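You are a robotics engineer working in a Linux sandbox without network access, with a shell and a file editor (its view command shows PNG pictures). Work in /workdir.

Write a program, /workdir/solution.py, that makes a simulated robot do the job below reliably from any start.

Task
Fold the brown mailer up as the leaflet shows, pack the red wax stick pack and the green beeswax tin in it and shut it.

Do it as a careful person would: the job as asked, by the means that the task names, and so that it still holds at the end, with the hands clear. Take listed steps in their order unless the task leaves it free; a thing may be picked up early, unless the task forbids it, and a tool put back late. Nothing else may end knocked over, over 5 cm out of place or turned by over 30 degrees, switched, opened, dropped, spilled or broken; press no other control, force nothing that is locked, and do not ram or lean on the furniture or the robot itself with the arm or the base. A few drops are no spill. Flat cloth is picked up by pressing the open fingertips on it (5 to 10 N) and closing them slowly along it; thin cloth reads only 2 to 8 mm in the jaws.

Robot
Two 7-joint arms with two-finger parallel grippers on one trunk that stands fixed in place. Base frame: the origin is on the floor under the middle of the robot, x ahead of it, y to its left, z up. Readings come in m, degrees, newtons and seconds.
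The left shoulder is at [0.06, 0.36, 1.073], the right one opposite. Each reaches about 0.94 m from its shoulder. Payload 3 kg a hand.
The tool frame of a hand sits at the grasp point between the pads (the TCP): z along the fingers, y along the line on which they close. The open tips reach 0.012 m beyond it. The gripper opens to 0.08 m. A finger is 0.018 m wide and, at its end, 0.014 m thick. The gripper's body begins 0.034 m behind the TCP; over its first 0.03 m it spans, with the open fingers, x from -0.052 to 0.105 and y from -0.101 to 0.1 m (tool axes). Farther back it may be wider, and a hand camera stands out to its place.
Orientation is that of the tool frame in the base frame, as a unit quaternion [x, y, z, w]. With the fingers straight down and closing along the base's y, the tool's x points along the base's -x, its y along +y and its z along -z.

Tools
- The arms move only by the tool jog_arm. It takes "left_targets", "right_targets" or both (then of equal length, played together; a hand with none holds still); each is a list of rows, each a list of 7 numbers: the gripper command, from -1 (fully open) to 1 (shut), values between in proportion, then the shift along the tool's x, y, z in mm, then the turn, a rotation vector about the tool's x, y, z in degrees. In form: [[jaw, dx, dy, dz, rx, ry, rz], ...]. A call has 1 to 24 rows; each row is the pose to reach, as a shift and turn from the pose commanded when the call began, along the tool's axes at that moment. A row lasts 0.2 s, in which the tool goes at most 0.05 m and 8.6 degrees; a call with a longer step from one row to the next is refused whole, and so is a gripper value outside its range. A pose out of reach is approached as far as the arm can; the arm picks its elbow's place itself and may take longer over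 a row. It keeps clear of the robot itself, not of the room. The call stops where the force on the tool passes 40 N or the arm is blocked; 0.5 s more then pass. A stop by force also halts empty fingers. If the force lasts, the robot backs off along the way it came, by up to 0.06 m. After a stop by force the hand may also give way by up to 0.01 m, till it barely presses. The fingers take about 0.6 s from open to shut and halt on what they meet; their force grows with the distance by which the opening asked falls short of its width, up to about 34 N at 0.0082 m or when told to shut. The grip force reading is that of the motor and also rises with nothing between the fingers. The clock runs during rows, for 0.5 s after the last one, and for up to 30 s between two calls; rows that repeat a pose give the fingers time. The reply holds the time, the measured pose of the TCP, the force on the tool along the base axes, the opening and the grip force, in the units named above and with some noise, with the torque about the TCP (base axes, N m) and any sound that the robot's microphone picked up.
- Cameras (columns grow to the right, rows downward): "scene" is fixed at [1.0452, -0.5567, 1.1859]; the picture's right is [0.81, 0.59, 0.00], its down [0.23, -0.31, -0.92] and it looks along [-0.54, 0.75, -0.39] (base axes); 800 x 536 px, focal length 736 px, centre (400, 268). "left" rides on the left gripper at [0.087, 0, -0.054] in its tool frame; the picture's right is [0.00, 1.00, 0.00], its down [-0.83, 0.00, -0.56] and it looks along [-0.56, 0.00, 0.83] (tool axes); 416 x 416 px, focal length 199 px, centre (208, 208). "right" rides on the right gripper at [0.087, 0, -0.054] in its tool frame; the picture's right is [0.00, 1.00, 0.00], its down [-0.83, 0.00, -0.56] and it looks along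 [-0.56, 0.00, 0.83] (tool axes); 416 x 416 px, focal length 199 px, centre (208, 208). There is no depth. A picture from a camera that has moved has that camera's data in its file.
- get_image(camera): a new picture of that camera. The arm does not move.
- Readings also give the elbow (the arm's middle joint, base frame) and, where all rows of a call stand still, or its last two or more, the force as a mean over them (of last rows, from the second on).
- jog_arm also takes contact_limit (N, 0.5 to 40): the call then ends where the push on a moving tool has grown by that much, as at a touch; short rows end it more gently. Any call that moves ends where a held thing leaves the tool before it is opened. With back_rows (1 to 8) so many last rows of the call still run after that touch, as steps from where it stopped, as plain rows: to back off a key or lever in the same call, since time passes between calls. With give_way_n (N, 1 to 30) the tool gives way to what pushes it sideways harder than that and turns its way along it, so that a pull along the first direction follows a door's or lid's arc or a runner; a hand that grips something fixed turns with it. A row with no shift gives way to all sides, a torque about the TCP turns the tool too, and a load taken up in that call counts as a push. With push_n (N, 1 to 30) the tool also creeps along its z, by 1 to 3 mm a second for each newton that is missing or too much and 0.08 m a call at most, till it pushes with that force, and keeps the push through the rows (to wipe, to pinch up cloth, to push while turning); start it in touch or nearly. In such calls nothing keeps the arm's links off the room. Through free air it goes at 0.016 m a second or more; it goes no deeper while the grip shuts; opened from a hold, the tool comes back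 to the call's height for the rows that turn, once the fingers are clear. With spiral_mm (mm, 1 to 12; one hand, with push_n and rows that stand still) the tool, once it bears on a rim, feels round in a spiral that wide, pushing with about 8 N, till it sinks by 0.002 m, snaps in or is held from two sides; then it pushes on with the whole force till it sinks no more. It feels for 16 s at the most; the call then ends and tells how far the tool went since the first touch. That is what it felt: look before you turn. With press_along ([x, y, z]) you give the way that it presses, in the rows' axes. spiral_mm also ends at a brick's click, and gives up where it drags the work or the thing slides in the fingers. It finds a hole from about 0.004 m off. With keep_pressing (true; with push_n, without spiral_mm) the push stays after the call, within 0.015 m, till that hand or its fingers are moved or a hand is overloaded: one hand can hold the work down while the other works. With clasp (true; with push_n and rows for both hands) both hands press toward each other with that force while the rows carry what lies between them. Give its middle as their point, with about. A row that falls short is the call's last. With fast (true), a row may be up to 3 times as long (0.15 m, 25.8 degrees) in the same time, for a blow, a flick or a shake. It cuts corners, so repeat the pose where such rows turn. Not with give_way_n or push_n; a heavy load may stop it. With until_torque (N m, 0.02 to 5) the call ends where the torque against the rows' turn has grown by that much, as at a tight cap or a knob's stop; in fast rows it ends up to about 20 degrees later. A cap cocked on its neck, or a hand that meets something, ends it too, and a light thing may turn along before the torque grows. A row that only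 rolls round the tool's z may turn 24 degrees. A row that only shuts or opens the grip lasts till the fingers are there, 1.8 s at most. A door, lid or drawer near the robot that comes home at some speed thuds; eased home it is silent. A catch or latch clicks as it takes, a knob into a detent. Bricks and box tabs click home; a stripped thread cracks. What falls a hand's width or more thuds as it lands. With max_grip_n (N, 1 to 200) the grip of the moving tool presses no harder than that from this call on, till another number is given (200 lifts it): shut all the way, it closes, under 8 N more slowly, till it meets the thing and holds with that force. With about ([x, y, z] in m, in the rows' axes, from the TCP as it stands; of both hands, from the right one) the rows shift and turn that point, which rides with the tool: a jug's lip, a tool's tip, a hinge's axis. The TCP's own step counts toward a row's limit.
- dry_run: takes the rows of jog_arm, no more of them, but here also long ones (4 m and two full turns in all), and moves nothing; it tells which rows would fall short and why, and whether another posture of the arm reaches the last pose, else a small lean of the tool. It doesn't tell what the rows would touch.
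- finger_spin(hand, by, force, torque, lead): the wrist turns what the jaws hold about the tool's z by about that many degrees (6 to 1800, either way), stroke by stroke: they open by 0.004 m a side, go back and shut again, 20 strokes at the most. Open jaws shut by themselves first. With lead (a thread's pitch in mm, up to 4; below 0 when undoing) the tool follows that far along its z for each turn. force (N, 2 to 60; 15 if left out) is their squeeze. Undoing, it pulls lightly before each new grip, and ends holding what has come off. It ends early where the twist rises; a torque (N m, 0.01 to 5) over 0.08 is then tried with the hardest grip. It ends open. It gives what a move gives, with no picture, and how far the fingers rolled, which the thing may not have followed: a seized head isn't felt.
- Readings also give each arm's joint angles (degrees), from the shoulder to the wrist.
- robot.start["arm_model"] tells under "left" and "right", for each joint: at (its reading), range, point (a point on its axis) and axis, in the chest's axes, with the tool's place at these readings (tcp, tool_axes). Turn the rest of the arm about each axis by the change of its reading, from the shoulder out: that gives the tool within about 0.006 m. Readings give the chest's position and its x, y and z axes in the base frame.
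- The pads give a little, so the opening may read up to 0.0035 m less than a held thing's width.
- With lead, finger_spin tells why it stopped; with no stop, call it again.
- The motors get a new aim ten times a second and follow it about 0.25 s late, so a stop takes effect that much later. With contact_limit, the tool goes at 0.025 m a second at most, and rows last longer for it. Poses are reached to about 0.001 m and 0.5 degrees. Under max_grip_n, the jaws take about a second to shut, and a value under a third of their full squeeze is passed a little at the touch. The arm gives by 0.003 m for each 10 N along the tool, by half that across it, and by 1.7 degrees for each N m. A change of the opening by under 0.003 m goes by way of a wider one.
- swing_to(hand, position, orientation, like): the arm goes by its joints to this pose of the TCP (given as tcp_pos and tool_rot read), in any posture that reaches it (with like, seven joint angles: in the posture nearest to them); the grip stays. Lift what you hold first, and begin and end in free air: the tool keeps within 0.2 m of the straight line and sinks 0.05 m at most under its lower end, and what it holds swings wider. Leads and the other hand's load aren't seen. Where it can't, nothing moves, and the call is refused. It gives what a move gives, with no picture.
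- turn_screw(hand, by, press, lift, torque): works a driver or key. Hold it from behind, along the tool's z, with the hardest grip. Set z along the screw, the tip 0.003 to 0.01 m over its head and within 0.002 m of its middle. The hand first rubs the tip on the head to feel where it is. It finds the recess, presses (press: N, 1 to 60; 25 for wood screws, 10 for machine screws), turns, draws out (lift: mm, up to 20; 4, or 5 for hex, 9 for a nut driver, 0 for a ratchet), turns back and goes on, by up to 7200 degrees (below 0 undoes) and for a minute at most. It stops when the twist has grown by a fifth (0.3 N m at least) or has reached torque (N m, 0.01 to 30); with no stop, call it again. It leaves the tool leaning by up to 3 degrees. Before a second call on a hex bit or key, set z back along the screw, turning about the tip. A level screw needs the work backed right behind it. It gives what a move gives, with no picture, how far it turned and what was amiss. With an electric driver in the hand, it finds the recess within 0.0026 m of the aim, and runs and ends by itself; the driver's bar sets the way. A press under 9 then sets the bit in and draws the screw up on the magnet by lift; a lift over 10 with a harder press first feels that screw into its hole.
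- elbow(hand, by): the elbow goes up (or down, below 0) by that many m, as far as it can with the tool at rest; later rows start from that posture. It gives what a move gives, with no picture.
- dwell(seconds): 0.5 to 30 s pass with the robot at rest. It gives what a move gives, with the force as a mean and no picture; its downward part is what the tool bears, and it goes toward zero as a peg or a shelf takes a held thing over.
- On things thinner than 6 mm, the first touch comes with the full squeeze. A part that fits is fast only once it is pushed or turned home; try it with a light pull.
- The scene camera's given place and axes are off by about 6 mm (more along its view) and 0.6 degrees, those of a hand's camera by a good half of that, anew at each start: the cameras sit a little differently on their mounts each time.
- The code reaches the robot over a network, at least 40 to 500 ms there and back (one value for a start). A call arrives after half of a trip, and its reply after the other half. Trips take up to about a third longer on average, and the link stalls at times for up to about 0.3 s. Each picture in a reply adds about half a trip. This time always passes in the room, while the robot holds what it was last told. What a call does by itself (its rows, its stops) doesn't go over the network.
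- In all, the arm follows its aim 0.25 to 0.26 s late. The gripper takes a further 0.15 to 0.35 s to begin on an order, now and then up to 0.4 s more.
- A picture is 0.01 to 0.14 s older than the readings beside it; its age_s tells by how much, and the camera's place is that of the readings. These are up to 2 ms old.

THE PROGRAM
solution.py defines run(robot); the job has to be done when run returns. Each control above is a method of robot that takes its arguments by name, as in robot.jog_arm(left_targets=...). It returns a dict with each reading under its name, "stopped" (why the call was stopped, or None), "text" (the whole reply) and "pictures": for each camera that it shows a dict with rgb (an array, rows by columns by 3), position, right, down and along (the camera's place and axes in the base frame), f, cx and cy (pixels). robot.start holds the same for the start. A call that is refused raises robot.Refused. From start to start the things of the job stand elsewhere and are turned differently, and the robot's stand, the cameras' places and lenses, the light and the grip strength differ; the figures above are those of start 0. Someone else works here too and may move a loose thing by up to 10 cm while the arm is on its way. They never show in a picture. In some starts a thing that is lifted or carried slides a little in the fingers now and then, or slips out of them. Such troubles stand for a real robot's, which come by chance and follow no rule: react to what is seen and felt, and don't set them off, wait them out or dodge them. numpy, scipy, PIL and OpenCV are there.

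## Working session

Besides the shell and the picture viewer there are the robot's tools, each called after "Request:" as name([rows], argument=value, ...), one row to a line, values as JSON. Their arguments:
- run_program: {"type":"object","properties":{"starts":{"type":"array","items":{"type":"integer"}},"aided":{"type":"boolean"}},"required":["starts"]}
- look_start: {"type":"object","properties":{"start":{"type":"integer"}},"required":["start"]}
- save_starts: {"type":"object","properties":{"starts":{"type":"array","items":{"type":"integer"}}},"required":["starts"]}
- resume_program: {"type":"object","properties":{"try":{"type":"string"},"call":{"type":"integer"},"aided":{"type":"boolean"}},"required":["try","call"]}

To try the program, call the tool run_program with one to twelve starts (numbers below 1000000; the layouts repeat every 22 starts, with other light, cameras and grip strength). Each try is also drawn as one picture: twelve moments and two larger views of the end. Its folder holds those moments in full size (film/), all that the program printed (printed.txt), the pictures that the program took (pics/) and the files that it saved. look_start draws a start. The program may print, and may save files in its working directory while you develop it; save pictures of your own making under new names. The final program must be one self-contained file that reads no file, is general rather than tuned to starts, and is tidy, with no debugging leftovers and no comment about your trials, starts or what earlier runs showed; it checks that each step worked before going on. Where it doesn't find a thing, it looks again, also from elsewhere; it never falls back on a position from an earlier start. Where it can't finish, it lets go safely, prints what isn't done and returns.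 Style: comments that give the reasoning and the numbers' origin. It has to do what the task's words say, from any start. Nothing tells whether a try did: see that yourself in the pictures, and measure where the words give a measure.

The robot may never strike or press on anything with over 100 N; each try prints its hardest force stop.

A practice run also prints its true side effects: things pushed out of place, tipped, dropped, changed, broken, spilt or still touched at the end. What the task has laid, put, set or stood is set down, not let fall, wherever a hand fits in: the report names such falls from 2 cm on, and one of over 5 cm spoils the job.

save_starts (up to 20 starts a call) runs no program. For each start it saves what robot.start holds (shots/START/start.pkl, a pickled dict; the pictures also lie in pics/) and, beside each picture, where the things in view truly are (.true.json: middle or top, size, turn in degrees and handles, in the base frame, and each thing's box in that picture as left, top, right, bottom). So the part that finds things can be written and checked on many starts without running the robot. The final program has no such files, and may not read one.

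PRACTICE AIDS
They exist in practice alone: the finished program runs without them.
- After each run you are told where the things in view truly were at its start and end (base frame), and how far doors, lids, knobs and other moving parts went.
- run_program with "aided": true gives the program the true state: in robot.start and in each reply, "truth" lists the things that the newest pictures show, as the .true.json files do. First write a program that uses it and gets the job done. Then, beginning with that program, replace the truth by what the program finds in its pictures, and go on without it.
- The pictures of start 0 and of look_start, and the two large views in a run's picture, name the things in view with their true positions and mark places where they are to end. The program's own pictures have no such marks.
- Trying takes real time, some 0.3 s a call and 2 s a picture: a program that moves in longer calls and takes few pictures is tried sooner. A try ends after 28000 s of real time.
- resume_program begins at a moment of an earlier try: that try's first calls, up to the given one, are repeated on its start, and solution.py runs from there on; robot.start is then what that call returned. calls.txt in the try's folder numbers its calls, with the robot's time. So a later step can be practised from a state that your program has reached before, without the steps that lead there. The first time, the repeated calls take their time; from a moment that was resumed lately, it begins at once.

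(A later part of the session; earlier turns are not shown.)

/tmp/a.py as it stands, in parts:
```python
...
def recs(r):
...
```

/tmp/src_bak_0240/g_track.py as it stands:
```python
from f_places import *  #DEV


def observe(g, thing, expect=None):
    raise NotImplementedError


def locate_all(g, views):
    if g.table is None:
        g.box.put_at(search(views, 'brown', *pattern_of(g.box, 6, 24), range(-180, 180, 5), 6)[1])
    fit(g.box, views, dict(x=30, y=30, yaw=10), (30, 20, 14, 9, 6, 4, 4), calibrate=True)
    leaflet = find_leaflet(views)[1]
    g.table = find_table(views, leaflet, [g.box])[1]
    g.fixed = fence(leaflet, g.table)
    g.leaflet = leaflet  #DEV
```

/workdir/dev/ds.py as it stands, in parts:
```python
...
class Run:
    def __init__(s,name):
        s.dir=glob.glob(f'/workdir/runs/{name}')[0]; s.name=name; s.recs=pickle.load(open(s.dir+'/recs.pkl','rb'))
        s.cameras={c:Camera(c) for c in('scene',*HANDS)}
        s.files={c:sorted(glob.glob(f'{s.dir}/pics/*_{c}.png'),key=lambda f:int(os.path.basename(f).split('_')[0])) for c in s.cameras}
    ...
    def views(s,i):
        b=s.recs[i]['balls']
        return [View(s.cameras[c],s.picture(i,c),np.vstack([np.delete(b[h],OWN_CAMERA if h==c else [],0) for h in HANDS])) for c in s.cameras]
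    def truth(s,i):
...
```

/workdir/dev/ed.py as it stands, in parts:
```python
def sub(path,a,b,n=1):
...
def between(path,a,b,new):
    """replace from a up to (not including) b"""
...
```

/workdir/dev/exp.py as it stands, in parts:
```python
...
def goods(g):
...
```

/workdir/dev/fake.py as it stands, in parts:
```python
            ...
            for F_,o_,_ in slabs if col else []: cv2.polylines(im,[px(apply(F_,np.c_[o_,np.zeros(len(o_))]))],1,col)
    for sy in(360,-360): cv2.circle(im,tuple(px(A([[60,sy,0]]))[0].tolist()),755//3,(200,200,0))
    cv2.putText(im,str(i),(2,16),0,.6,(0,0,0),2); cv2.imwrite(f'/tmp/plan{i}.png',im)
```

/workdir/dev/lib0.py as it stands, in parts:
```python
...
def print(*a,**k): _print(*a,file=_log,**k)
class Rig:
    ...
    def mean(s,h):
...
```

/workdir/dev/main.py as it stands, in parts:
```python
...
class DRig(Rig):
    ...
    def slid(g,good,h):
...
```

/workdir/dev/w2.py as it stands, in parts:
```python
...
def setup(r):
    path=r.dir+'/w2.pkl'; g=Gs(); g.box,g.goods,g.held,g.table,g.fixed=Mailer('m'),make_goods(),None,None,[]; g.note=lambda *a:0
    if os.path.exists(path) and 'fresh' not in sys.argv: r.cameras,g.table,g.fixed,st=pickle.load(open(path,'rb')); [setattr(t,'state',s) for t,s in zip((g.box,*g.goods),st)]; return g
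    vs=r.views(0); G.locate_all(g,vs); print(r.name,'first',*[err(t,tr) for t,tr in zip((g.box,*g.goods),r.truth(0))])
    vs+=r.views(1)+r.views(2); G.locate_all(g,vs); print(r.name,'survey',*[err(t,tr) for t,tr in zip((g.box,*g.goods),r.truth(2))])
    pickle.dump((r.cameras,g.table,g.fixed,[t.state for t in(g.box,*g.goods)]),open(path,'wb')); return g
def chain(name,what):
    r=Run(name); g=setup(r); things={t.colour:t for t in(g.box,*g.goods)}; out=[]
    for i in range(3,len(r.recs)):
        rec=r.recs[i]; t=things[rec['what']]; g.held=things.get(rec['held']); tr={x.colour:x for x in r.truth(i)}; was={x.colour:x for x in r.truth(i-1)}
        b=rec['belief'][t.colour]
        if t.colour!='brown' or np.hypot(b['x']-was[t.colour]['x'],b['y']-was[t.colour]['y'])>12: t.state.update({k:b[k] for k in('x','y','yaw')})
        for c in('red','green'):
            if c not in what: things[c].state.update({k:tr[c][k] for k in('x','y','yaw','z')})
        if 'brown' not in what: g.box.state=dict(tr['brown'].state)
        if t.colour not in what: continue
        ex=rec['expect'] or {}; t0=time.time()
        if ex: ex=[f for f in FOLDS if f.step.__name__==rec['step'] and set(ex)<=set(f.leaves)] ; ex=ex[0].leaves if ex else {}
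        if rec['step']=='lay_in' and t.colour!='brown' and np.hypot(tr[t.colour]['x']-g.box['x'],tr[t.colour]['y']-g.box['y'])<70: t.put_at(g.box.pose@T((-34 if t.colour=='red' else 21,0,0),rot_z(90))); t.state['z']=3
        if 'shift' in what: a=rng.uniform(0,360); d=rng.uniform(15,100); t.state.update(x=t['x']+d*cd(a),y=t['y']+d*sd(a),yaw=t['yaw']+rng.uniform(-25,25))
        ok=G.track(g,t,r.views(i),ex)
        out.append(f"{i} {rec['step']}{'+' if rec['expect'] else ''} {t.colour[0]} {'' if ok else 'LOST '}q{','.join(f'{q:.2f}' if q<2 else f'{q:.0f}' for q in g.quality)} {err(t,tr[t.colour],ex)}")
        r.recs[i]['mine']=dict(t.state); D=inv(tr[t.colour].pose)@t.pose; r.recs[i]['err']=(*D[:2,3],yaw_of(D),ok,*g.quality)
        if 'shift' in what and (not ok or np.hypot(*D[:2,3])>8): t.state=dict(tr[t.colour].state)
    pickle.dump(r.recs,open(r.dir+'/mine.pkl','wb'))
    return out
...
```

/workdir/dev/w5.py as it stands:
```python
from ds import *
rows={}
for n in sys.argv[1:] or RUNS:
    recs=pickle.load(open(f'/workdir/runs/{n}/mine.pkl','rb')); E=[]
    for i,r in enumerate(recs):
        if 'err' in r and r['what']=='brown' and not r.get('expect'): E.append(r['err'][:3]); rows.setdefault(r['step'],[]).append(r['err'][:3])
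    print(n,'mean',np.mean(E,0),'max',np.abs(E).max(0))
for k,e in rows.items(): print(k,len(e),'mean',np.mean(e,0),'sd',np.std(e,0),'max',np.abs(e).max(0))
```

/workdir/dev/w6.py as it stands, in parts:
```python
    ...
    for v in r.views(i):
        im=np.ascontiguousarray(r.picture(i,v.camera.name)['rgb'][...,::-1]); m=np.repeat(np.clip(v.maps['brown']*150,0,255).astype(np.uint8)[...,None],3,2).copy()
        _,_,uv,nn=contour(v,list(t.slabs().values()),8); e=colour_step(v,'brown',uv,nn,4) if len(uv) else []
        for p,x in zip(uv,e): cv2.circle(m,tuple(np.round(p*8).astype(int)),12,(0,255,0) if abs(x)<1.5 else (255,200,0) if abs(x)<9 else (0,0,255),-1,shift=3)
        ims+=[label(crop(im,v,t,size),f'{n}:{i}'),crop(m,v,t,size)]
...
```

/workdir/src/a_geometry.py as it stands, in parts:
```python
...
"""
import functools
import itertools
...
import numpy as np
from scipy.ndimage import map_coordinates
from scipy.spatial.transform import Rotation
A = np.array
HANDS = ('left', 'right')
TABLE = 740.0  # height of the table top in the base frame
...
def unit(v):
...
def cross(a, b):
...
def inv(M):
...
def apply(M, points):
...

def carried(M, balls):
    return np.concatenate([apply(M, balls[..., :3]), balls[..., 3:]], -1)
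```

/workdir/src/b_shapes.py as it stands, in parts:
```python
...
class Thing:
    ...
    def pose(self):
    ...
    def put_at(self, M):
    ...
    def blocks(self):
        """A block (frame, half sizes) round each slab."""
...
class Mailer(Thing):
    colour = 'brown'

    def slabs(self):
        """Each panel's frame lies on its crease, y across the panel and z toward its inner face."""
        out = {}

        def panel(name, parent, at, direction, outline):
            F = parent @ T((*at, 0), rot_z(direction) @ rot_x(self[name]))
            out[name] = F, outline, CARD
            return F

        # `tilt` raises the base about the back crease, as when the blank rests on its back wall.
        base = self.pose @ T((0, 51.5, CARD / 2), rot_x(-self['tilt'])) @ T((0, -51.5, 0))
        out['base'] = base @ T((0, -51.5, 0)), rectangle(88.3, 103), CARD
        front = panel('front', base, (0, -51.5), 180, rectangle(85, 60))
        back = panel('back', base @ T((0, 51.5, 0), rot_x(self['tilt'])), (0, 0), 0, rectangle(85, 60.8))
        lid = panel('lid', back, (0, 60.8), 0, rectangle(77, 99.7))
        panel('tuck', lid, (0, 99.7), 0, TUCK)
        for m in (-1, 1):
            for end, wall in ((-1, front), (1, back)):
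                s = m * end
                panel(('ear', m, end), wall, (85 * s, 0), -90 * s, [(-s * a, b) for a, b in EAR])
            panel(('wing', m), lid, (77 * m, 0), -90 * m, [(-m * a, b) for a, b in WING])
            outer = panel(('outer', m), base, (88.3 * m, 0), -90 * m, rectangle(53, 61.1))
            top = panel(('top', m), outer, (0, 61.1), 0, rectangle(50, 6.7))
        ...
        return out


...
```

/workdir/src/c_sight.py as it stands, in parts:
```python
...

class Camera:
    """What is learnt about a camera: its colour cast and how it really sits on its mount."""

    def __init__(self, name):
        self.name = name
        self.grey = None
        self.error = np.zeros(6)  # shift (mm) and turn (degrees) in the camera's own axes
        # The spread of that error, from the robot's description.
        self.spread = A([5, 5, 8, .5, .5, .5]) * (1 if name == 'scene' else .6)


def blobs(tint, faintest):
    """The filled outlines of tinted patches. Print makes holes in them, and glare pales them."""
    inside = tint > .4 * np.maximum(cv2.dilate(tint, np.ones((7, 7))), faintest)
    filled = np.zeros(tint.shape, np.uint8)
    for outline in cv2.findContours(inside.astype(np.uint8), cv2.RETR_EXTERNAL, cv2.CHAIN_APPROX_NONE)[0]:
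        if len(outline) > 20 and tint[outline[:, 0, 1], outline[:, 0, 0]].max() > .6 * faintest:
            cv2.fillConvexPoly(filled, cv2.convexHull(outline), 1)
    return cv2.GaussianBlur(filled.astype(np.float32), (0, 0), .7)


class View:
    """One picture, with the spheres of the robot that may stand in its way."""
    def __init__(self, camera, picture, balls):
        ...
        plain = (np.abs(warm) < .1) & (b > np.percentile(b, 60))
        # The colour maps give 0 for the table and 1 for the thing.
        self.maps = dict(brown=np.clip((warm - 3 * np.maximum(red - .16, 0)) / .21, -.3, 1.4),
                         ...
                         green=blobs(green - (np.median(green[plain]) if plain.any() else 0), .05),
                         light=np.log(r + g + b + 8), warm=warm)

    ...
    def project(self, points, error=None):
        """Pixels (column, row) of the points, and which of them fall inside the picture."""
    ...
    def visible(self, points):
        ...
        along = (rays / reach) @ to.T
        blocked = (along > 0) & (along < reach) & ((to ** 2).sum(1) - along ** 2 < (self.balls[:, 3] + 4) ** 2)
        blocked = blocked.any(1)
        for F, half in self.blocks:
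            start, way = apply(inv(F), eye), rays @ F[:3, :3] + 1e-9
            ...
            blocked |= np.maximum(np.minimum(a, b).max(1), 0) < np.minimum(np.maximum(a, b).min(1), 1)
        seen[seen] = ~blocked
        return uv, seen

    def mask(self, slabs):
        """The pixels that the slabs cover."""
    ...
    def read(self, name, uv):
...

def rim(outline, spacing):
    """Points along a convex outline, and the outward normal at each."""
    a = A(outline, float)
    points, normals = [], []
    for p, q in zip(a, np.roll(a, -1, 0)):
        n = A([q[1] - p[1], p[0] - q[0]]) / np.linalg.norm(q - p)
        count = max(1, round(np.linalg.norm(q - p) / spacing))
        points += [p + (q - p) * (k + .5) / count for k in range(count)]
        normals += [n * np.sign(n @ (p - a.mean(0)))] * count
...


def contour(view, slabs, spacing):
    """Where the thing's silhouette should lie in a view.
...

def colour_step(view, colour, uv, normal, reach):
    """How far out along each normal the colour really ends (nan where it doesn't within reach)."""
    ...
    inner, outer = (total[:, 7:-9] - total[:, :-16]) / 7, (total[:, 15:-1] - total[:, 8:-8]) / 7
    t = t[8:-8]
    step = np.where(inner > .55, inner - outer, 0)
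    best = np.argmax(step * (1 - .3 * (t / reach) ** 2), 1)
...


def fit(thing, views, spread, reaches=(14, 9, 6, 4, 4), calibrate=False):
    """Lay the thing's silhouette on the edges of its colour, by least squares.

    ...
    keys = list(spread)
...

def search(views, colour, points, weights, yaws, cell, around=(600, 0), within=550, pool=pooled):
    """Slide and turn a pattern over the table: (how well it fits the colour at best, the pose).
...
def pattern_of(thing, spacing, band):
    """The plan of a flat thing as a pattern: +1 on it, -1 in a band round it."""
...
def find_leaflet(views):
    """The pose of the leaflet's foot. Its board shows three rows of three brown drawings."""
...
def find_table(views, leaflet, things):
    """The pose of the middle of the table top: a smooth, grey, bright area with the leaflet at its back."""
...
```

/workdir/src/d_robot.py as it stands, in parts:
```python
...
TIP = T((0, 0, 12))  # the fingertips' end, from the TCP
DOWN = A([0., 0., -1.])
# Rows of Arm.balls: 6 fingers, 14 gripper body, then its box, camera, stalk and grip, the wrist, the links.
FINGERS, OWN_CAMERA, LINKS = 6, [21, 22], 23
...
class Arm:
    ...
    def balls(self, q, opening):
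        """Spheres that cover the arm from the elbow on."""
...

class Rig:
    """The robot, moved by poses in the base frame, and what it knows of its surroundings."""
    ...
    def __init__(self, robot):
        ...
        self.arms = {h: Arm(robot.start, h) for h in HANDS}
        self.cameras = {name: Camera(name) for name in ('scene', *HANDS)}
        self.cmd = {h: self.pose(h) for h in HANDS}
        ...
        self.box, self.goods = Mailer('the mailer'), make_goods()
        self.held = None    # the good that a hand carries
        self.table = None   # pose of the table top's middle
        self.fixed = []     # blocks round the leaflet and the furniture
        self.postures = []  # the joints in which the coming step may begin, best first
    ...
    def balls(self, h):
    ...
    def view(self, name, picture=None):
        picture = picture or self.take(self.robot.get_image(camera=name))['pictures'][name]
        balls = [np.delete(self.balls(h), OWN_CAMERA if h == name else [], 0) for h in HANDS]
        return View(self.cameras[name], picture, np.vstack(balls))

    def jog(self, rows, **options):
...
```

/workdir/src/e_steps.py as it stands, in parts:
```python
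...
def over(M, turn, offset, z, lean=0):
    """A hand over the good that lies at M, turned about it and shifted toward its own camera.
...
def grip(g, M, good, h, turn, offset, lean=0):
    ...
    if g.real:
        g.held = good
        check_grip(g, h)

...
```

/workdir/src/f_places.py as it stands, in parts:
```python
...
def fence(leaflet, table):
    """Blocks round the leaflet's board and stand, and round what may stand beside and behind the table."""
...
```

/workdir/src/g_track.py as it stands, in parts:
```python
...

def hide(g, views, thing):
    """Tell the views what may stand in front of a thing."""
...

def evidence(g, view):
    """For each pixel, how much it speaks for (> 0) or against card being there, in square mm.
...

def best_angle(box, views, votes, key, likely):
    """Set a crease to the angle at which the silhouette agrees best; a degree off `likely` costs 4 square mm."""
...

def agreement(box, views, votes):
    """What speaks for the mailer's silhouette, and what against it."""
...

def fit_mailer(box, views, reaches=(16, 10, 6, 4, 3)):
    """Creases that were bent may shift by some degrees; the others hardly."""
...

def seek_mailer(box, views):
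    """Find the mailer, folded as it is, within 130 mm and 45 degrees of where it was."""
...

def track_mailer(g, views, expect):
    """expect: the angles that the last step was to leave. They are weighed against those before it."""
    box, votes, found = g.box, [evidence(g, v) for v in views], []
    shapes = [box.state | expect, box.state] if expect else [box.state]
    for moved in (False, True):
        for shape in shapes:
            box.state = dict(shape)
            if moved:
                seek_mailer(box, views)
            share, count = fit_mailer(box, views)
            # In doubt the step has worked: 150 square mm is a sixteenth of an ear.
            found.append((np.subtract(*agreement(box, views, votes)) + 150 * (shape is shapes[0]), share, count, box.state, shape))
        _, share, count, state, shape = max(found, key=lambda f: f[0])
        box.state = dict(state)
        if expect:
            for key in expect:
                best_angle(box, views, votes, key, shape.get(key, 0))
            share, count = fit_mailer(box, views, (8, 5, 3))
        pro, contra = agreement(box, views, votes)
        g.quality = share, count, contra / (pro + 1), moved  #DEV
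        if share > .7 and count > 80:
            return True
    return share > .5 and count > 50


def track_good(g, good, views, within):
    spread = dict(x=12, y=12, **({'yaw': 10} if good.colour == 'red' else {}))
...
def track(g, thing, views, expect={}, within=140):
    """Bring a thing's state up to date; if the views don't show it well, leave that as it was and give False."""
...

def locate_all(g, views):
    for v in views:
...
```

View /workdir/pics/v.png

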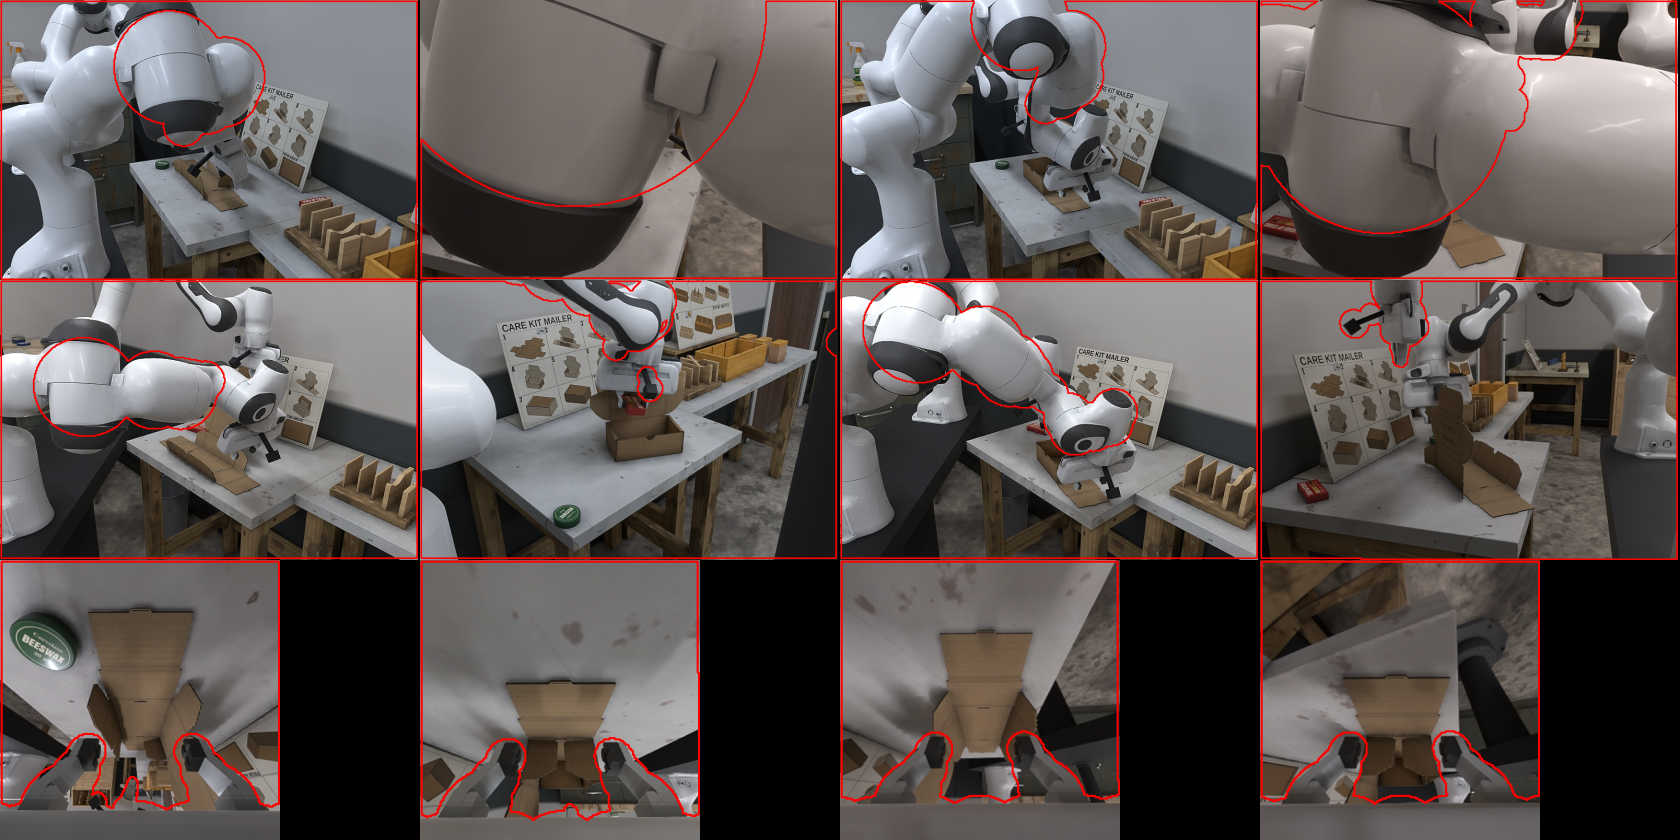

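```bash
cd /workdir/dev; python3 - <<'E'
from ed import *
between('c',"class Camera:","def blobs(",'''class Camera:
    """What is learnt about a camera: its colour cast and how it really sits on its mount."""

    def __init__(self, name):
        self.name = name
        self.grey = None
        self.error = np.zeros(6)  # shift (mm) and turn (degrees) in the camera's own axes


class Cameras(dict):
    def __init__(self):
        super().__init__({name: Camera(name) for name in ('scene', *HANDS)})
        # The square root of the information on their errors; at first what the robot's description says.
        self.root = np.diag(1 / np.outer((1, .6, .6), (5, 5, 8, .5, .5, .5)).ravel())
        self.errors = np.zeros(18)


''')
sub('c',"""        blocked = (along > 0) & (along < reach) & ((to ** 2).sum(1) - along ** 2 < (self.balls[:, 3] + 4) ** 2)
        blocked = blocked.any(1)
""","""        blocked = ((along < reach) & ((to ** 2).sum(1) - np.maximum(along, 0) ** 2 < (self.balls[:, 3] + 4) ** 2)).any(1)
""")
between('c',"def fit(","def search(",'''def fit(thing, views, spread, reaches, learn=None):
    """Lay the thing's silhouette on the edges of its colour, by least squares.

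    spread: the numbers of its state that are free, with how far off each may be. reaches: how far
    (mm) edges are sought in each round. learn: the Cameras, if their errors are to be found too.
    Returns the share of the expected edge points that were found and fit, and their number."""
    keys, n = list(spread), len(spread)
    cameras = list(learn.values()) if learn else []
    root = block_diag(np.diag([1 / spread[k] for k in keys]), *([learn.root] if learn else []))
    first = np.concatenate([[thing[k] for k in keys], learn.errors if learn else []])
    for reach in reaches:
        slabs = list(thing.slabs().values())
        frames = [A([F for F, _, _ in slabs])]
        for k in keys:
            thing.state[k] = thing[k] + .1
            frames.append(A([F for F, _, _ in thing.slabs().values()]))
            thing.state[k] -= .1
        now = np.concatenate([[thing[k] for k in keys]] + [c.error for c in cameras])
        rows, misses, good, expected = [root], [root @ (first - now)], 0, 0
        for v in views:
            index, local, uv, normal = contour(v, slabs, 8 if len(slabs) > 1 else 4)
            if len(uv) < 6:
                continue
            world = [np.einsum('nij,nj->ni', F[index, :3, :3], local) + F[index, :3, 3] for F in frames]
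            scale = v.f / np.linalg.norm(world[0] - v.pose()[:3, 3], axis=1)  # px per mm
            window = max(3, round(reach * np.median(scale)))
            miss = colour_step(v, thing.colour, uv, normal, window)
            moved = [v.project(w)[0] for w in world[1:]]
            for c in cameras:
                moved += [v.project(world[0], c.error + .1 * d)[0] if c is v.camera else uv for d in np.eye(6)]
            # Edges err alike along their length, so each point counts with a generous 2 px and 1 mm.
            ok = np.isfinite(miss)
            weight = (1 / (2 + scale) / np.hypot(1, miss / (.25 * window)) ** 2)[ok]
            rows.append(np.stack([((q - uv) * normal).sum(1) for q in moved], 1)[ok] / .1 * weight[:, None])
            misses.append(miss[ok] * weight)
            good += (np.abs(miss) < 1.2 + 1.3 * scale).sum()
            expected += len(uv)
        now += np.linalg.lstsq(np.vstack(rows), np.concatenate(misses), rcond=None)[0]
        thing.state.update(zip(keys, now))
        for c, error in zip(cameras, now[n:].reshape(-1, 6)):
            c.error = error
    if learn:
        learn.root, learn.errors = np.linalg.qr(np.vstack(rows), 'r')[n:, n:], now[n:]
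    return good / max(expected, 1), good


''')
sub('a',"from scipy.ndimage","from scipy.linalg import block_diag\nfrom scipy.ndimage")
sub('d',"{name: Camera(name) for name in ('scene', *HANDS)}","Cameras()")
sub('d',"""        balls = [np.delete(self.balls(h), OWN_CAMERA if h == name else [], 0) for h in HANDS]
        return View(self.cameras[name], picture, np.vstack(balls))
""","""        return View(self.cameras[name], picture, in_sight(name, {h: self.balls(h) for h in HANDS}))
""")
sub('d','''class Rig:''','''def in_sight(camera, balls):
    """The arms' spheres that may stand in a camera's way, with more for the upper arms and the elbows' caps."""
    upper = [np.linspace((*SHOULDER[h], 80), (*balls[h][-1, :3], 115), 4) for h in HANDS]
    return np.vstack([np.delete(balls[h], OWN_CAMERA if h == camera else [], 0) for h in HANDS] + upper)


class Rig:''')
sub('d',"DOWN = A(","SHOULDER = {'left': A([60, 360, 1073]), 'right': A([60, -360, 1073])}\nDOWN = A(")
sub('d',"""        self.held = None    # the good that a hand carries
""","""        self.held = None    # the good that a hand carries
        self.grasp = None   # that hand, and the good's pose in its frame
""")
sub('e',"""        g.held = good
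""","""        g.held, g.grasp = good, (h, inv(over(np.eye(4), turn, offset, 0, lean)))
""")
sub('b',"""    colour = 'brown'
""","""    colour = 'brown'
    latched = ()  # the creases that a latched side wall holds square
""")
between('g',"def hide(","def evidence(",'''def in_hand(g):
    """The good that is held, placed relative to where it was gripped."""
    good = copy.copy(g.held)
    good.state, good.ground = {}, g.pose(g.grasp[0]) @ g.grasp[1]
    return good


def hide(g, views, thing):
    """Tell the views what may stand in front of a thing."""
    others = [in_hand(g) if t is g.held else t for t in (g.box, *g.goods) if t is not thing]
    for v in views:
        v.blocks = [b for t in others for b in t.blocks()] + g.fixed[:1]


''')
sub('a',"import functools","import copy\nimport functools")
between('g',"def best_angle(","def agreement(",'''def best_angle(box, views, votes, key, span):
    """Set a crease to the angle in span at which the silhouette agrees best; a change costs 4 square mm a degree."""
    def slabs_at(a):
        box.state[key] = a
        return list(box.slabs().values())

    likely = box[key]
    moving = [not np.allclose(a[0], b[0]) for a, b in zip(slabs_at(0), slabs_at(10))]
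    votes = [vote * (1 - v.mask(s for s, m in zip(slabs_at(0), moving) if not m)) for v, vote in zip(views, votes)]

    def merit(a):
        slabs = list(itertools.compress(slabs_at(a), moving))
        return sum(vote[v.mask(slabs) > 0].sum() for v, vote in zip(views, votes)) - 4 * abs(a - likely)

    box.state[key] = max((likely, *np.linspace(*span, int(np.ptp(span) / 9) + 2)), key=merit)


''')
between('g',"def fit_mailer(","def seek_mailer(",'''def fit_mailer(box, views, reaches, learn=None):
    """Creases that were bent may shift by some degrees; the others hardly."""
    creases = {k: 6 if abs(box[k]) > 8 else 1.5 for k in box.slabs() if k not in ('base', *box.latched)}
    return fit(box, views, dict(x=10, y=10, yaw=4) | creases | ({'tilt': 5} if box['tilt'] > 8 else {}), reaches, learn)


''')
between('g',"def track_mailer(","def track_good(",'''def track_mailer(g, views, expect):
    """expect: the angles that the last step was to leave. They are weighed against those before it."""
    box, votes, found = g.box, [evidence(g, v) for v in views], []
    before = box.state
    for moved in (False, True):
        for wish in (expect, {})[not expect:]:
            box.state = before | wish
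            if moved:
                seek_mailer(box, views)
            fit_mailer(box, views, (16, 10, 6, 4))
            # In doubt the step has worked: 150 square mm is a sixteenth of an ear.
            found.append((np.subtract(*agreement(box, views, votes)) + 150 * bool(wish), box.state))
        box.state = dict(max(found, key=lambda f: f[0])[1])
        for key, a in expect.items():
            best_angle(box, views, votes, key, (before.get(key, 0), a))
        share, count = fit_mailer(box, views, (8, 5, 3) if expect else (3,))
        g.quality = share, count, moved  #DEV
        if share > .8 and count > 150 and LEARN:
            fit_mailer(box, views, (3, 3), g.cameras)
        if share > .7 and count > 80:
            return True
    return share > .55 and count > 50


''')
sub('g',"def in_hand(","LEARN = 1\ndef in_hand(")
between('g',"def locate_all(",None,'''def slid(g, views):
    """How far the good that is held sits from where it should, toward the hand's camera."""
    good = in_hand(g)
    hide(g, views, g.held)
    share, _ = fit(good, views, dict(x=8, y=8, z=3), (12, 8, 5, 3))
    g.quality = share, good['x'], good['y'], good['z']  #DEV
    return (g.grasp[1][0, :2] @ (good['x'], good['y'])) * (share > .5)


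def locate_all(g, views):
    """Find the flat blank, and by it the cameras' errors; then the leaflet, the table and the goods."""
    for v in views:
        v.blocks = []
    if g.table is None:
        g.box.put_at(search(views, 'brown', *pattern_of(g.box, 6, 24), range(-180, 180, 5), 6)[1])
    fit(g.box, views, dict(x=30, y=30, yaw=10), (30, 20, 14, 9, 6, 4, 4), g.cameras)
    leaflet = find_leaflet(views)[1]
    g.table = find_table(views, leaflet, [g.box])
    g.fixed = fence(leaflet, g.table)
    g.leaflet = leaflet  #DEV
    for good in g.goods:
        if not track(g, good, views):
            good.put_at(g.table)
            track(g, good, views, within=450)
''')
sub('dev/ds.py',"s.cameras={c:Camera(c) for c in('scene',*HANDS)}","s.cameras=Cameras()")
sub('dev/ds.py',"np.vstack([np.delete(b[h],OWN_CAMERA if h==c else [],0) for h in HANDS]))","in_sight(c,b))")
sub('dev/w2.py',"g.note=lambda *a:0","g.note=lambda *a:0; g.cameras=r.cameras; G.LEARN='nolearn' not in sys.argv[1]")
sub('dev/w2.py',"open(path,'rb')); [setattr","open(path,'rb')); g.cameras=r.cameras; [setattr")
sub('dev/w2.py',"""        b=rec['belief'][t.colour]""","""        if tr['brown']['tilt']>45: break
        if g.held:
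            h=min(HANDS,key=lambda h:np.linalg.norm(rec['hands'][h][:2,3]-tr['brown'].pose[:2,3])); g.pose=lambda h:rec['hands'][h]; g.grasp=h,inv(over(np.eye(4),0,8*(g.held.colour=='red'),0))
            d=G.slid(g,r.views(i)); x=tr[g.held.colour]; out.append(f"   slid {d:.1f} {A(g.quality)} true {apply(inv(G.in_hand(g).pose),(x['x'],x['y'],TABLE+x['z']))}")
        b=rec['belief'][t.colour]""")
sub('dev/w2.py',"""        r.recs[i]['mine']=""","""        for m in(-1,1):
            if g.box['outer',m]>80 and g.box['top',m]>70: ks=[('outer',m),('top',m),('inner',m),('ear',m,1),('ear',m,-1)]; g.box.latched+=tuple(ks); g.box.state.update(dict.fromkeys(ks,90))
        r.recs[i]['mine']=""")
E
sed -i "s/^for k,e in rows.items.*/for k,e in rows.items(): print(k,len(e),np.mean(e,0),np.std(e,0),np.abs(e).max(0),end=' | ')/" w5.py
cat > W <<'E'
#!/bin/bash
cd /workdir/dev; w=$1; shift
for s in "7 11 15 10" "13 3 0 2 4 14"; do python3 w2.py $w $s $@ >/tmp/o$(echo $s|cut -c1).txt & done; wait; python3 w5.py; echo; cat /tmp/o7.txt /tmp/o1.txt > /tmp/o.txt
E
chmod +x W; ./W v,brown,red,green fresh; grep -E "LOST|survey|slid " /tmp/o.txt | cut -c1-150
```

```text
077_start7 mean [-1.2  0.  -0.1] max [2.4 0.8 0.5]
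077_start11 mean [ 0.4  1.  -0. ] max [1.5 2.3 0.5]
077_start15 mean [-0.5  0.6 -0. ] max [2.4 1.5 0.6]
077_start3 mean [-0.3  2.4 -0.1] max [1.5 5.4 0.6]
077_start10 mean [ 0.3  0.5 -0.2] max [0.8 1.3 0.5]
077_start13 mean [ 0.6 -0.4  0.1] max [1.6 1.3 0.5]
077_start0 mean [0.5 0.2 0.2] max [1.7 1.1 0.6]
077_start2 mean [0.1 0.4 0.1] max [1.1 1.3 0.6]
077_start4 mean [-0.1  0.8  0.1] max [1.1 1.4 0.6]
077_start14 mean [-0.2 -0.2 -0.1] max [1.8 1.5 0.4]
start_front 10 [ 0.1  0.4 -0.1] [0.6 0.8 0.2] [1.3 2.2 0.5] | drag_by_front 36 [0.2 0.4 0. ] [0.6 0.9 0.2] [1.5 2.9 0.5] | start_back 10 [0.  0.4 0. ] [0.7 0.8 0.2] [1.5 2.1 0.4] | raise_back 10 [ 0.2  1.  -0. ] [0.8 0.6 0.2] [1.8 1.9 0.5] | crease_back 10 [ 0.3 -0.  -0. ] [0.7 0.8 0.2] [1.7 1.4 0.4] | crease_front 9 [-0.4  0.7 -0. ] [1.2 1.3 0.2] [2.4 3.7 0.4] | fold_ear 36 [-0.4  0.4  0.1] [0.8 0.8 0.3] [2.1 2.4 0.6] | square_walls 9 [-0.4  1.  -0.1] [0.9 1.  0.2] [2.  2.9 0.3] | roll_side 17 [-0.1  0.4  0. ] [0.8 0.8 0.3] [1.6 2.2 0.6] | drag_by_side 6 [-1.2  0.8  0.2] [0.4 0.7 0.1] [1.6 1.5 0.3] | lay_in 7 [-0.6  1.2 -0. ] [0.5 0.9 0.1] [1.3 2.6 0.2] | fold_wing 6 [ 0.1  0.9 -0. ] [0.6 0.7 0.2] [1.2 1.8 0.4] | shut_lid 6 [-0.3  0.8 -0.1] [1.1 0.8 0.3] [2.4 2.3 0.4] | slide_blank 6 [0.4 0.3 0.1] [0.4 0.6 0.3] [0.7 0.9 0.5] | pick_up 2 [0.6 2.7 0.4] [0.9 2.7 0.1] [1.6 5.4 0.5] | set_aside 1 [ 0.1  0.2 -0.5] [0. 0. 0.] [0.1 0.2 0.5] | 
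077_start7 survey (-1.2,-0.4,0.1) (-1.7,0.7,-1) (0.2,4.4,0)
   slid 0.2 [ 0.9  0.2 -1.  -1. ] true [ 0.3  2.  -0.7]
   slid -1.1 [ 0.9 -1.1 -1.2 -0.4] true [-0.   0.2  0.4]
077_start11 survey (0.7,0.7,-0.4) (0.1,-1.0,-0) (-1.7,-0.2,-0)
   slid -3.0 [ 1.  -3.   0.3 -1. ] true [-1.6  0.7 -1.2]
   slid -0.7 [ 0.9 -0.7  1.5 -1.1] true [ 0.5  0.2 -1.2]
077_start15 survey (0.4,0.1,-0.1) (-0.0,1.3,-1) (-1.8,0.6,-0)
   slid -0.3 [ 0.8 -0.3  0.6 -0.8] true [-0.   1.3 -0.1]
   slid -2.2 [ 0.9 -2.2 -0.6 -0.1] true [-0.8 -0.3 -0. ]
077_start10 survey (-0.0,0.2,-0.4) (0.6,0.4,-1) (0.4,0.1,0)
077_start13 survey (1.3,-0.7,0.1) (-1.8,-0.3,-0) (-2.2,-1.2,-0)
077_start3 survey (0.0,2.3,-0.5) (1.7,-1.0,0) (0.4,-1.5,-0)
   slid -0.1 [ 0.9 -0.1 -1.   1.3] true [0.2 0.9 0.7]
077_start0 survey (0.2,0.2,-0.1) (0.4,1.0,-0) (4.9,-1.7,-0)
077_start2 survey (-0.4,0.3,-0.0) (1.7,1.5,-1) (-0.1,1.2,-0)
31 roll_side+ b LOST q0.54,160,1.00 (-4.2,2.6,-0.4) B91/82 low-1/88 lwt1/54 liw1/102 tilt0/7
077_start4 survey (0.4,0.9,0.2) (0.1,-0.2,0) (0.3,-0.4,-0)
077_start14 survey (0.8,-0.8,0.1) (0.1,1.2,0) (0.5,-0.3,0)
```

```bash
cd /workdir/dev; awk '/077_start3 survey/{f=1} f{print} /077_start0 first/{f=0}' /tmp/o.txt | cut -c1-90 | sed 's/,0.00 / /' | paste - - | cut -c1-200; echo; grep " b " /tmp/o.txt | python3 -c "
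import sys,re
for l in sys.stdin:
    bad=[m[0] for m in re.finditer(r'([a-zA-Z]+)(-?\d+)/(-?\d+)',l) if abs(int(m[2])-int(m[3]))>(3 if m[1] in('F','B','tilt') else 9)]
    if bad: print(*l.split()[:2],*bad,end=' | ')
"; echo; grep -E "^[0-9]+s" /tmp/o.txt | tr '\n' ' '; grep -E "lay_in (r|g)" /tmp/o.txt
```

```text
077_start3 survey (0.0,2.3,-0.5) (1.7,-1.0,0) (0.4,-1.5,-0)	3 set_aside r q1.00,132 (1.8,-1.0,0)
4 set_aside r q0.96,190 (2.2,-1.5,0)	5 start_front b q0.88,413 (0.1,2.2,-0.5)
6 start_front+ b q0.87,464 (0.6,3.4,-0.3) F52/69	7 set_aside g q0.86,93 (-0.6,-0.4,0)
8 set_aside g q0.84,91,1.00 (0.2,-1.5,0)	9 drag_by_front b q0.83,400 (0.8,2.9,-0.1) F50/69
10 drag_by_front b q0.83,406 (0.8,2.1,0.1) F46/68	11 start_back b q0.73,309 (0.8,2.1,-0.2) F45/68
12 start_back+ b q0.85,394 (1.0,1.9,-0.0) F51/69 B-0/-1 tilt37/37	13 raise_back b q0.77,418 (1.1,1.9,-0.0) F50/69
14 raise_back+ b q0.86,428 (0.8,1.4,-0.2) F50/69 B69/68 tilt0/0	15 crease_back b q0.86,431 (0.8,1.4,-0.2) F49/69
16 crease_back+ b q0.86,443 (0.5,1.6,-0.1) F49/69 B90/89 lbe-15/-18 rbe-17/-18	17 drag_by_front b q0.75,313 (0.2,1.8,0.0) F49/69
18 drag_by_front b q0.71,252 (-0.3,2.7,-0.0) F48/69	19 crease_front b q0.83,379 (-1.5,3.7,0.2) F46/69
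20 crease_front+ b q0.81,392 (-1.7,2.9,0.2) F90/90 lfe-17/-18 rfe-16/-18	21 fold_ear b q0.82,403 (-1.5,0.9,-0.1)
22 fold_ear+ b q0.82,348 (-1.1,0.9,0.1) B80/79 rbe89/88	23 fold_ear b q0.87,456 (-0.9,2.2,0.5)
24 fold_ear+ b q0.85,440 (-1.3,2.4,-0.5) F81/80 rfe92/91	25 fold_ear b q0.86,474 (-0.9,1.9,-0.6)
26 fold_ear+ b q0.89,383 (-0.3,1.5,0.2) B81/80 lbe90/88	27 fold_ear b q0.87,435 (-0.3,2.4,0.1)
28 fold_ear+ b q0.85,449 (-0.7,2.2,-0.3) F82/81 lfe91/91	29 square_walls b q0.95,418 (-1.0,2.9,-0.2)
30 square_walls+ b q0.84,381 (-1.3,1.0,0.1) F86/87 B89/90	31 roll_side b q0.87,392 (-1.2,1.5,-0.1)
32 roll_side+ b q0.81,326 (-2.7,2.2,-0.5) low90/90 lwt83/90 liw90/90	33 roll_side b q0.87,286 (-0.2,2.2,-0.5)
34 roll_side+ b q0.71,210 (4.5,1.8,-0.1) rfe102/89 row95/90 rwt90/87 riw90/92	35 roll_side r q1.00,132 (2.2,0.0,0)
36 pick_up r q1.00,132 (2.0,-1.4,-0)	   slid -0.1 [ 0.9 -0.1 -1.   1.3] true [0.2 0.9 0.7]
37 lay_in b q0.95,306 (-1.1,2.6,0.0)	38 lay_in r q0.89,87 (-1.8,-0.6,-1)
39 lay_in g q0.65,47,1.00 (0.1,-1.2,0)	40 pick_up g q0.77,83,1.00 (-0.3,-1.5,0)
41 pick_up g q0.76,82,1.00 (-0.6,-1.8,0)	42 pick_up g q0.77,83,1.00 (-0.7,-1.8,0)
43 pick_up g q0.76,82,1.00 (-0.6,-1.8,0)	44 pick_up b q0.86,367 (-0.3,5.4,0.5)
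58s	077_start0 first (-0.1,-1.0,-0.3) (0.1,0.3,-0) (83.0,-95.5,-0)

48 fold_wing+ llw17/100 | 49 shut_lid llw18/100 | 50 shut_lid+ llw25/100 | 51 shut_lid llw25/100 | 20 crease_back+ F73/69 | 38 roll_side+ rwt90/79 riw90/100 | 24 fold_ear+ B82/76 | 6 start_front+ F52/69 | 9 drag_by_front F50/69 | 10 drag_by_front F46/68 | 11 start_back F45/68 | 12 start_back+ F51/69 | 13 raise_back F50/69 | 14 raise_back+ F50/69 | 15 crease_back F49/69 | 16 crease_back+ F49/69 | 17 drag_by_front F49/69 | 18 drag_by_front F48/69 | 19 crease_front F46/69 | 34 roll_side+ rfe102/89 | 34 roll_side+ rwt90/47 riw90/105 | 4 start_front+ F62/70 | 7 drag_by_front F63/70 | 31 roll_side+ B91/82 low-1/88 lwt1/54 liw1/102 tilt0/7 | 4 start_front+ F62/69 | 34 roll_side+ B92/86 rwt90/49 riw90/104 | 16 crease_back+ F73/69 | 32 roll_side+ liw90/100 | 34 roll_side+ F82/87 rwt90/48 riw90/105 | 
72s 71s 72s 34s 56s 58s 53s 61s 57s 59s 40 lay_in r q0.98,121,0.00 (-0.1,-1.7,-0)
41 lay_in g q1.00,36,0.00 (1.7,0.6,-0)
44 lay_in g q0.93,56,0.00 (-1.5,0.6,-0)
42 lay_in r q0.99,73,0.00 (1.2,-1.2,-0)
43 lay_in g q0.83,30,1.00 (-1.3,2.1,0)
46 lay_in g q0.98,59,0.00 (0.4,2.0,-0)
45 lay_in r q0.97,77,0.00 (0.4,-1.1,1)
46 lay_in g q0.94,101,0.00 (-0.2,0.6,0)
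49 lay_in g q1.00,55,0.00 (-1.0,-1.6,0)
38 lay_in r q0.89,87,0.00 (-1.8,-0.6,-1)
39 lay_in g q0.65,47,1.00 (0.1,-1.2,0)
```

```bash
cd /workdir/dev; python3 w6.py 290 3:6 3:10 7:48 2:4
```

```text
(no output)
```

View /workdir/pics/v.png

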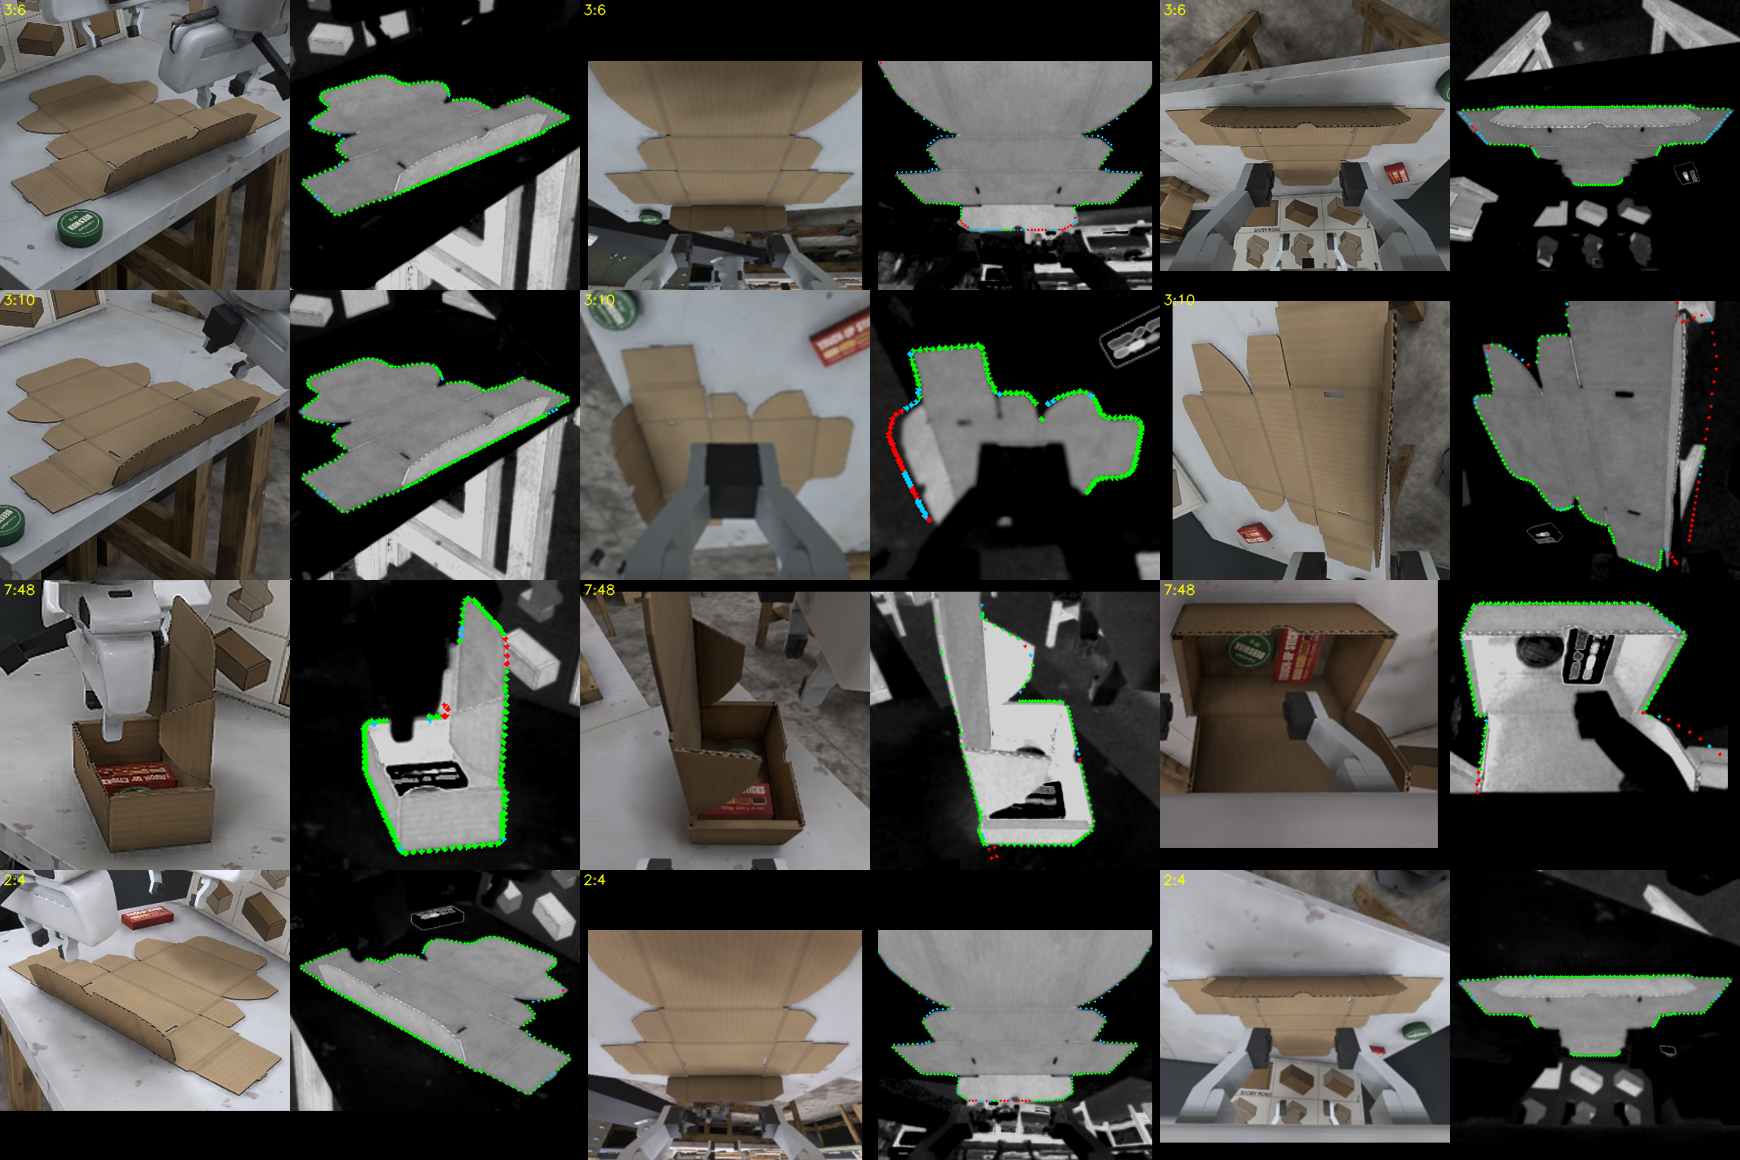

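```bash
cd /workdir/dev; python3 - <<'E'
from ed import *
sub('c',"""        # The colour maps give 0""","""        light = np.log(r + g + b + 8)
        # The card's cut edges show their flutes as a dark line.
        cut = cv2.GaussianBlur(cv2.morphologyEx(light, cv2.MORPH_BLACKHAT, np.ones((9, 9))), (0, 0), 1) * (warm > .1)
        # The colour maps give 0""")
sub('c',"light=np.log(r + g + b + 8), warm=warm)","cut=np.minimum(cut / .25, 1.3), light=light, warm=warm)")
between('c',"        for F, half in self.blocks:","        seen[seen] = ~blocked","""        blocked |= crossed(self.blocks, eye, rays).any(0)
""")
sub('a',"def carried(",'''def crossed(blocks, start, rays):
    """For each block, which of the segments from start pass through it."""
    if not blocks:
        return np.zeros((0, len(rays)), bool)
    F, half = map(A, zip(*blocks))
    start, rays = (start - F[:, None, :3, 3]) @ F[:, :3, :3], rays @ F[:, :3, :3] + 1e-9
    a, b = (-half[:, None] - start) / rays, (half[:, None] - start) / rays
    return np.maximum(np.minimum(a, b).max(-1), 0) < np.minimum(np.maximum(a, b).min(-1), 1)


def carried(''')
sub('c',"def colour_step(",'''def cut_edges(view, thing, spacing):
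    """Where the raised cut edges of the card should show in a view; given as by contour()."""
    eye, found = view.pose()[:3, 3], []
    for i, (F, outline, _) in enumerate(thing.slabs().values()):
        local, out = (np.c_[a, np.zeros(len(a))] for a in rim(outline, spacing))
        found.append((np.full(len(local), i), local, apply(F, local), out @ F[:3, :3].T, cross(out @ F[:3, :3].T, F[:3, 2])))
    index, local, world, out, tangent = (np.concatenate(k) for k in zip(*found))
    # Creases, and edges that lie against another panel, count as hidden by that panel.
    hidden = crossed([(F, half + .8) for F, half in thing.blocks()], eye, world - eye)
    hidden[index, np.arange(len(index))] = False
    uv, seen = view.visible(world)
    keep = seen & ~hidden.any(0) & (world[:, 2] > TABLE + 8) & ((unit(eye - world) * out).sum(1) > .3)
    return index[keep], local[keep], uv[keep], unit((view.project(world + tangent)[0] - uv)[keep, ::-1] * (1, -1) + 1e-9)


def dark_line(view, uv, normal, reach):
    """How far along each normal a cut edge really lies (nan where none does within reach)."""
    t = np.arange(-reach - 2, reach + 2.5, .5)
    across = uv[:, None] + t[:, None] * normal[:, None]
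    profile = np.mean([view.read('cut', across + k * normal[:, None, ::-1] * (1, -1)) for k in (-3, 0, 3)], 0)
    return peak_of(profile, t, reach, .3)


def peak_of(profile, t, reach, least):
    """The middle of each row's highest peak, near ones counting a little more."""
    best = np.argmax(profile * (1 - .3 * (t / reach) ** 2), 1)
    peak = profile[np.arange(len(profile)), best]
    near = np.maximum(profile - .6 * peak[:, None], 0) * (np.abs(t - t[best, None]) < 3)
    return np.where((peak > least) & (np.abs(t[best]) < reach), near @ t / (near.sum(1) + 1e-9), np.nan)


def colour_step(''')
between('c',"    t = t[8:-8]\n","def fit(","""    return peak_of(np.where(inner > .55, inner - outer, 0), t[8:-8], reach, .4)


""")
sub('c',"""        for v in views:
            index, local, uv, normal = contour(v, slabs, 8 if len(slabs) > 1 else 4)
""","""        for v, cuts in itertools.product(views, (False, True) if thing.colour == 'brown' else (False,)):
            index, local, uv, normal = cut_edges(v, thing, 8) if cuts else contour(v, slabs, 8 if len(slabs) > 1 else 4)
""")
sub('c',"miss = colour_step(v, thing.colour, uv, normal, window)","miss = dark_line(v, uv, normal, window) if cuts else colour_step(v, thing.colour, uv, normal, window)")
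sub('c','''def rim(outline, spacing):
    """Points along a convex outline, and the outward normal at each."""
''','''def rim(outline, spacing):
    """Points along a convex outline, and the outward normal at each."""
    return rim_points(tuple(outline), spacing)


@functools.cache
def rim_points(outline, spacing):
''')
sub('dev/w6.py',"v.maps['brown']*150","v.maps['cut']*150+30*v.maps['brown']")
sub('dev/w6.py',"_,_,uv,nn=contour(v,list(t.slabs().values()),8); e=colour_step(v,'brown',uv,nn,4) if len(uv) else []","t=r.truth(i)[0]; _,_,uv,nn=cut_edges(v,t,8); e=dark_line(v,uv,nn,4) if len(uv) else []")
sub('dev/w6.py',"cv2.circle(m,","cv2.circle(im,")
E
python3 w6.py 290 3:6 7:48 7:28 15:40 11:52
```

```text
(no output)
```

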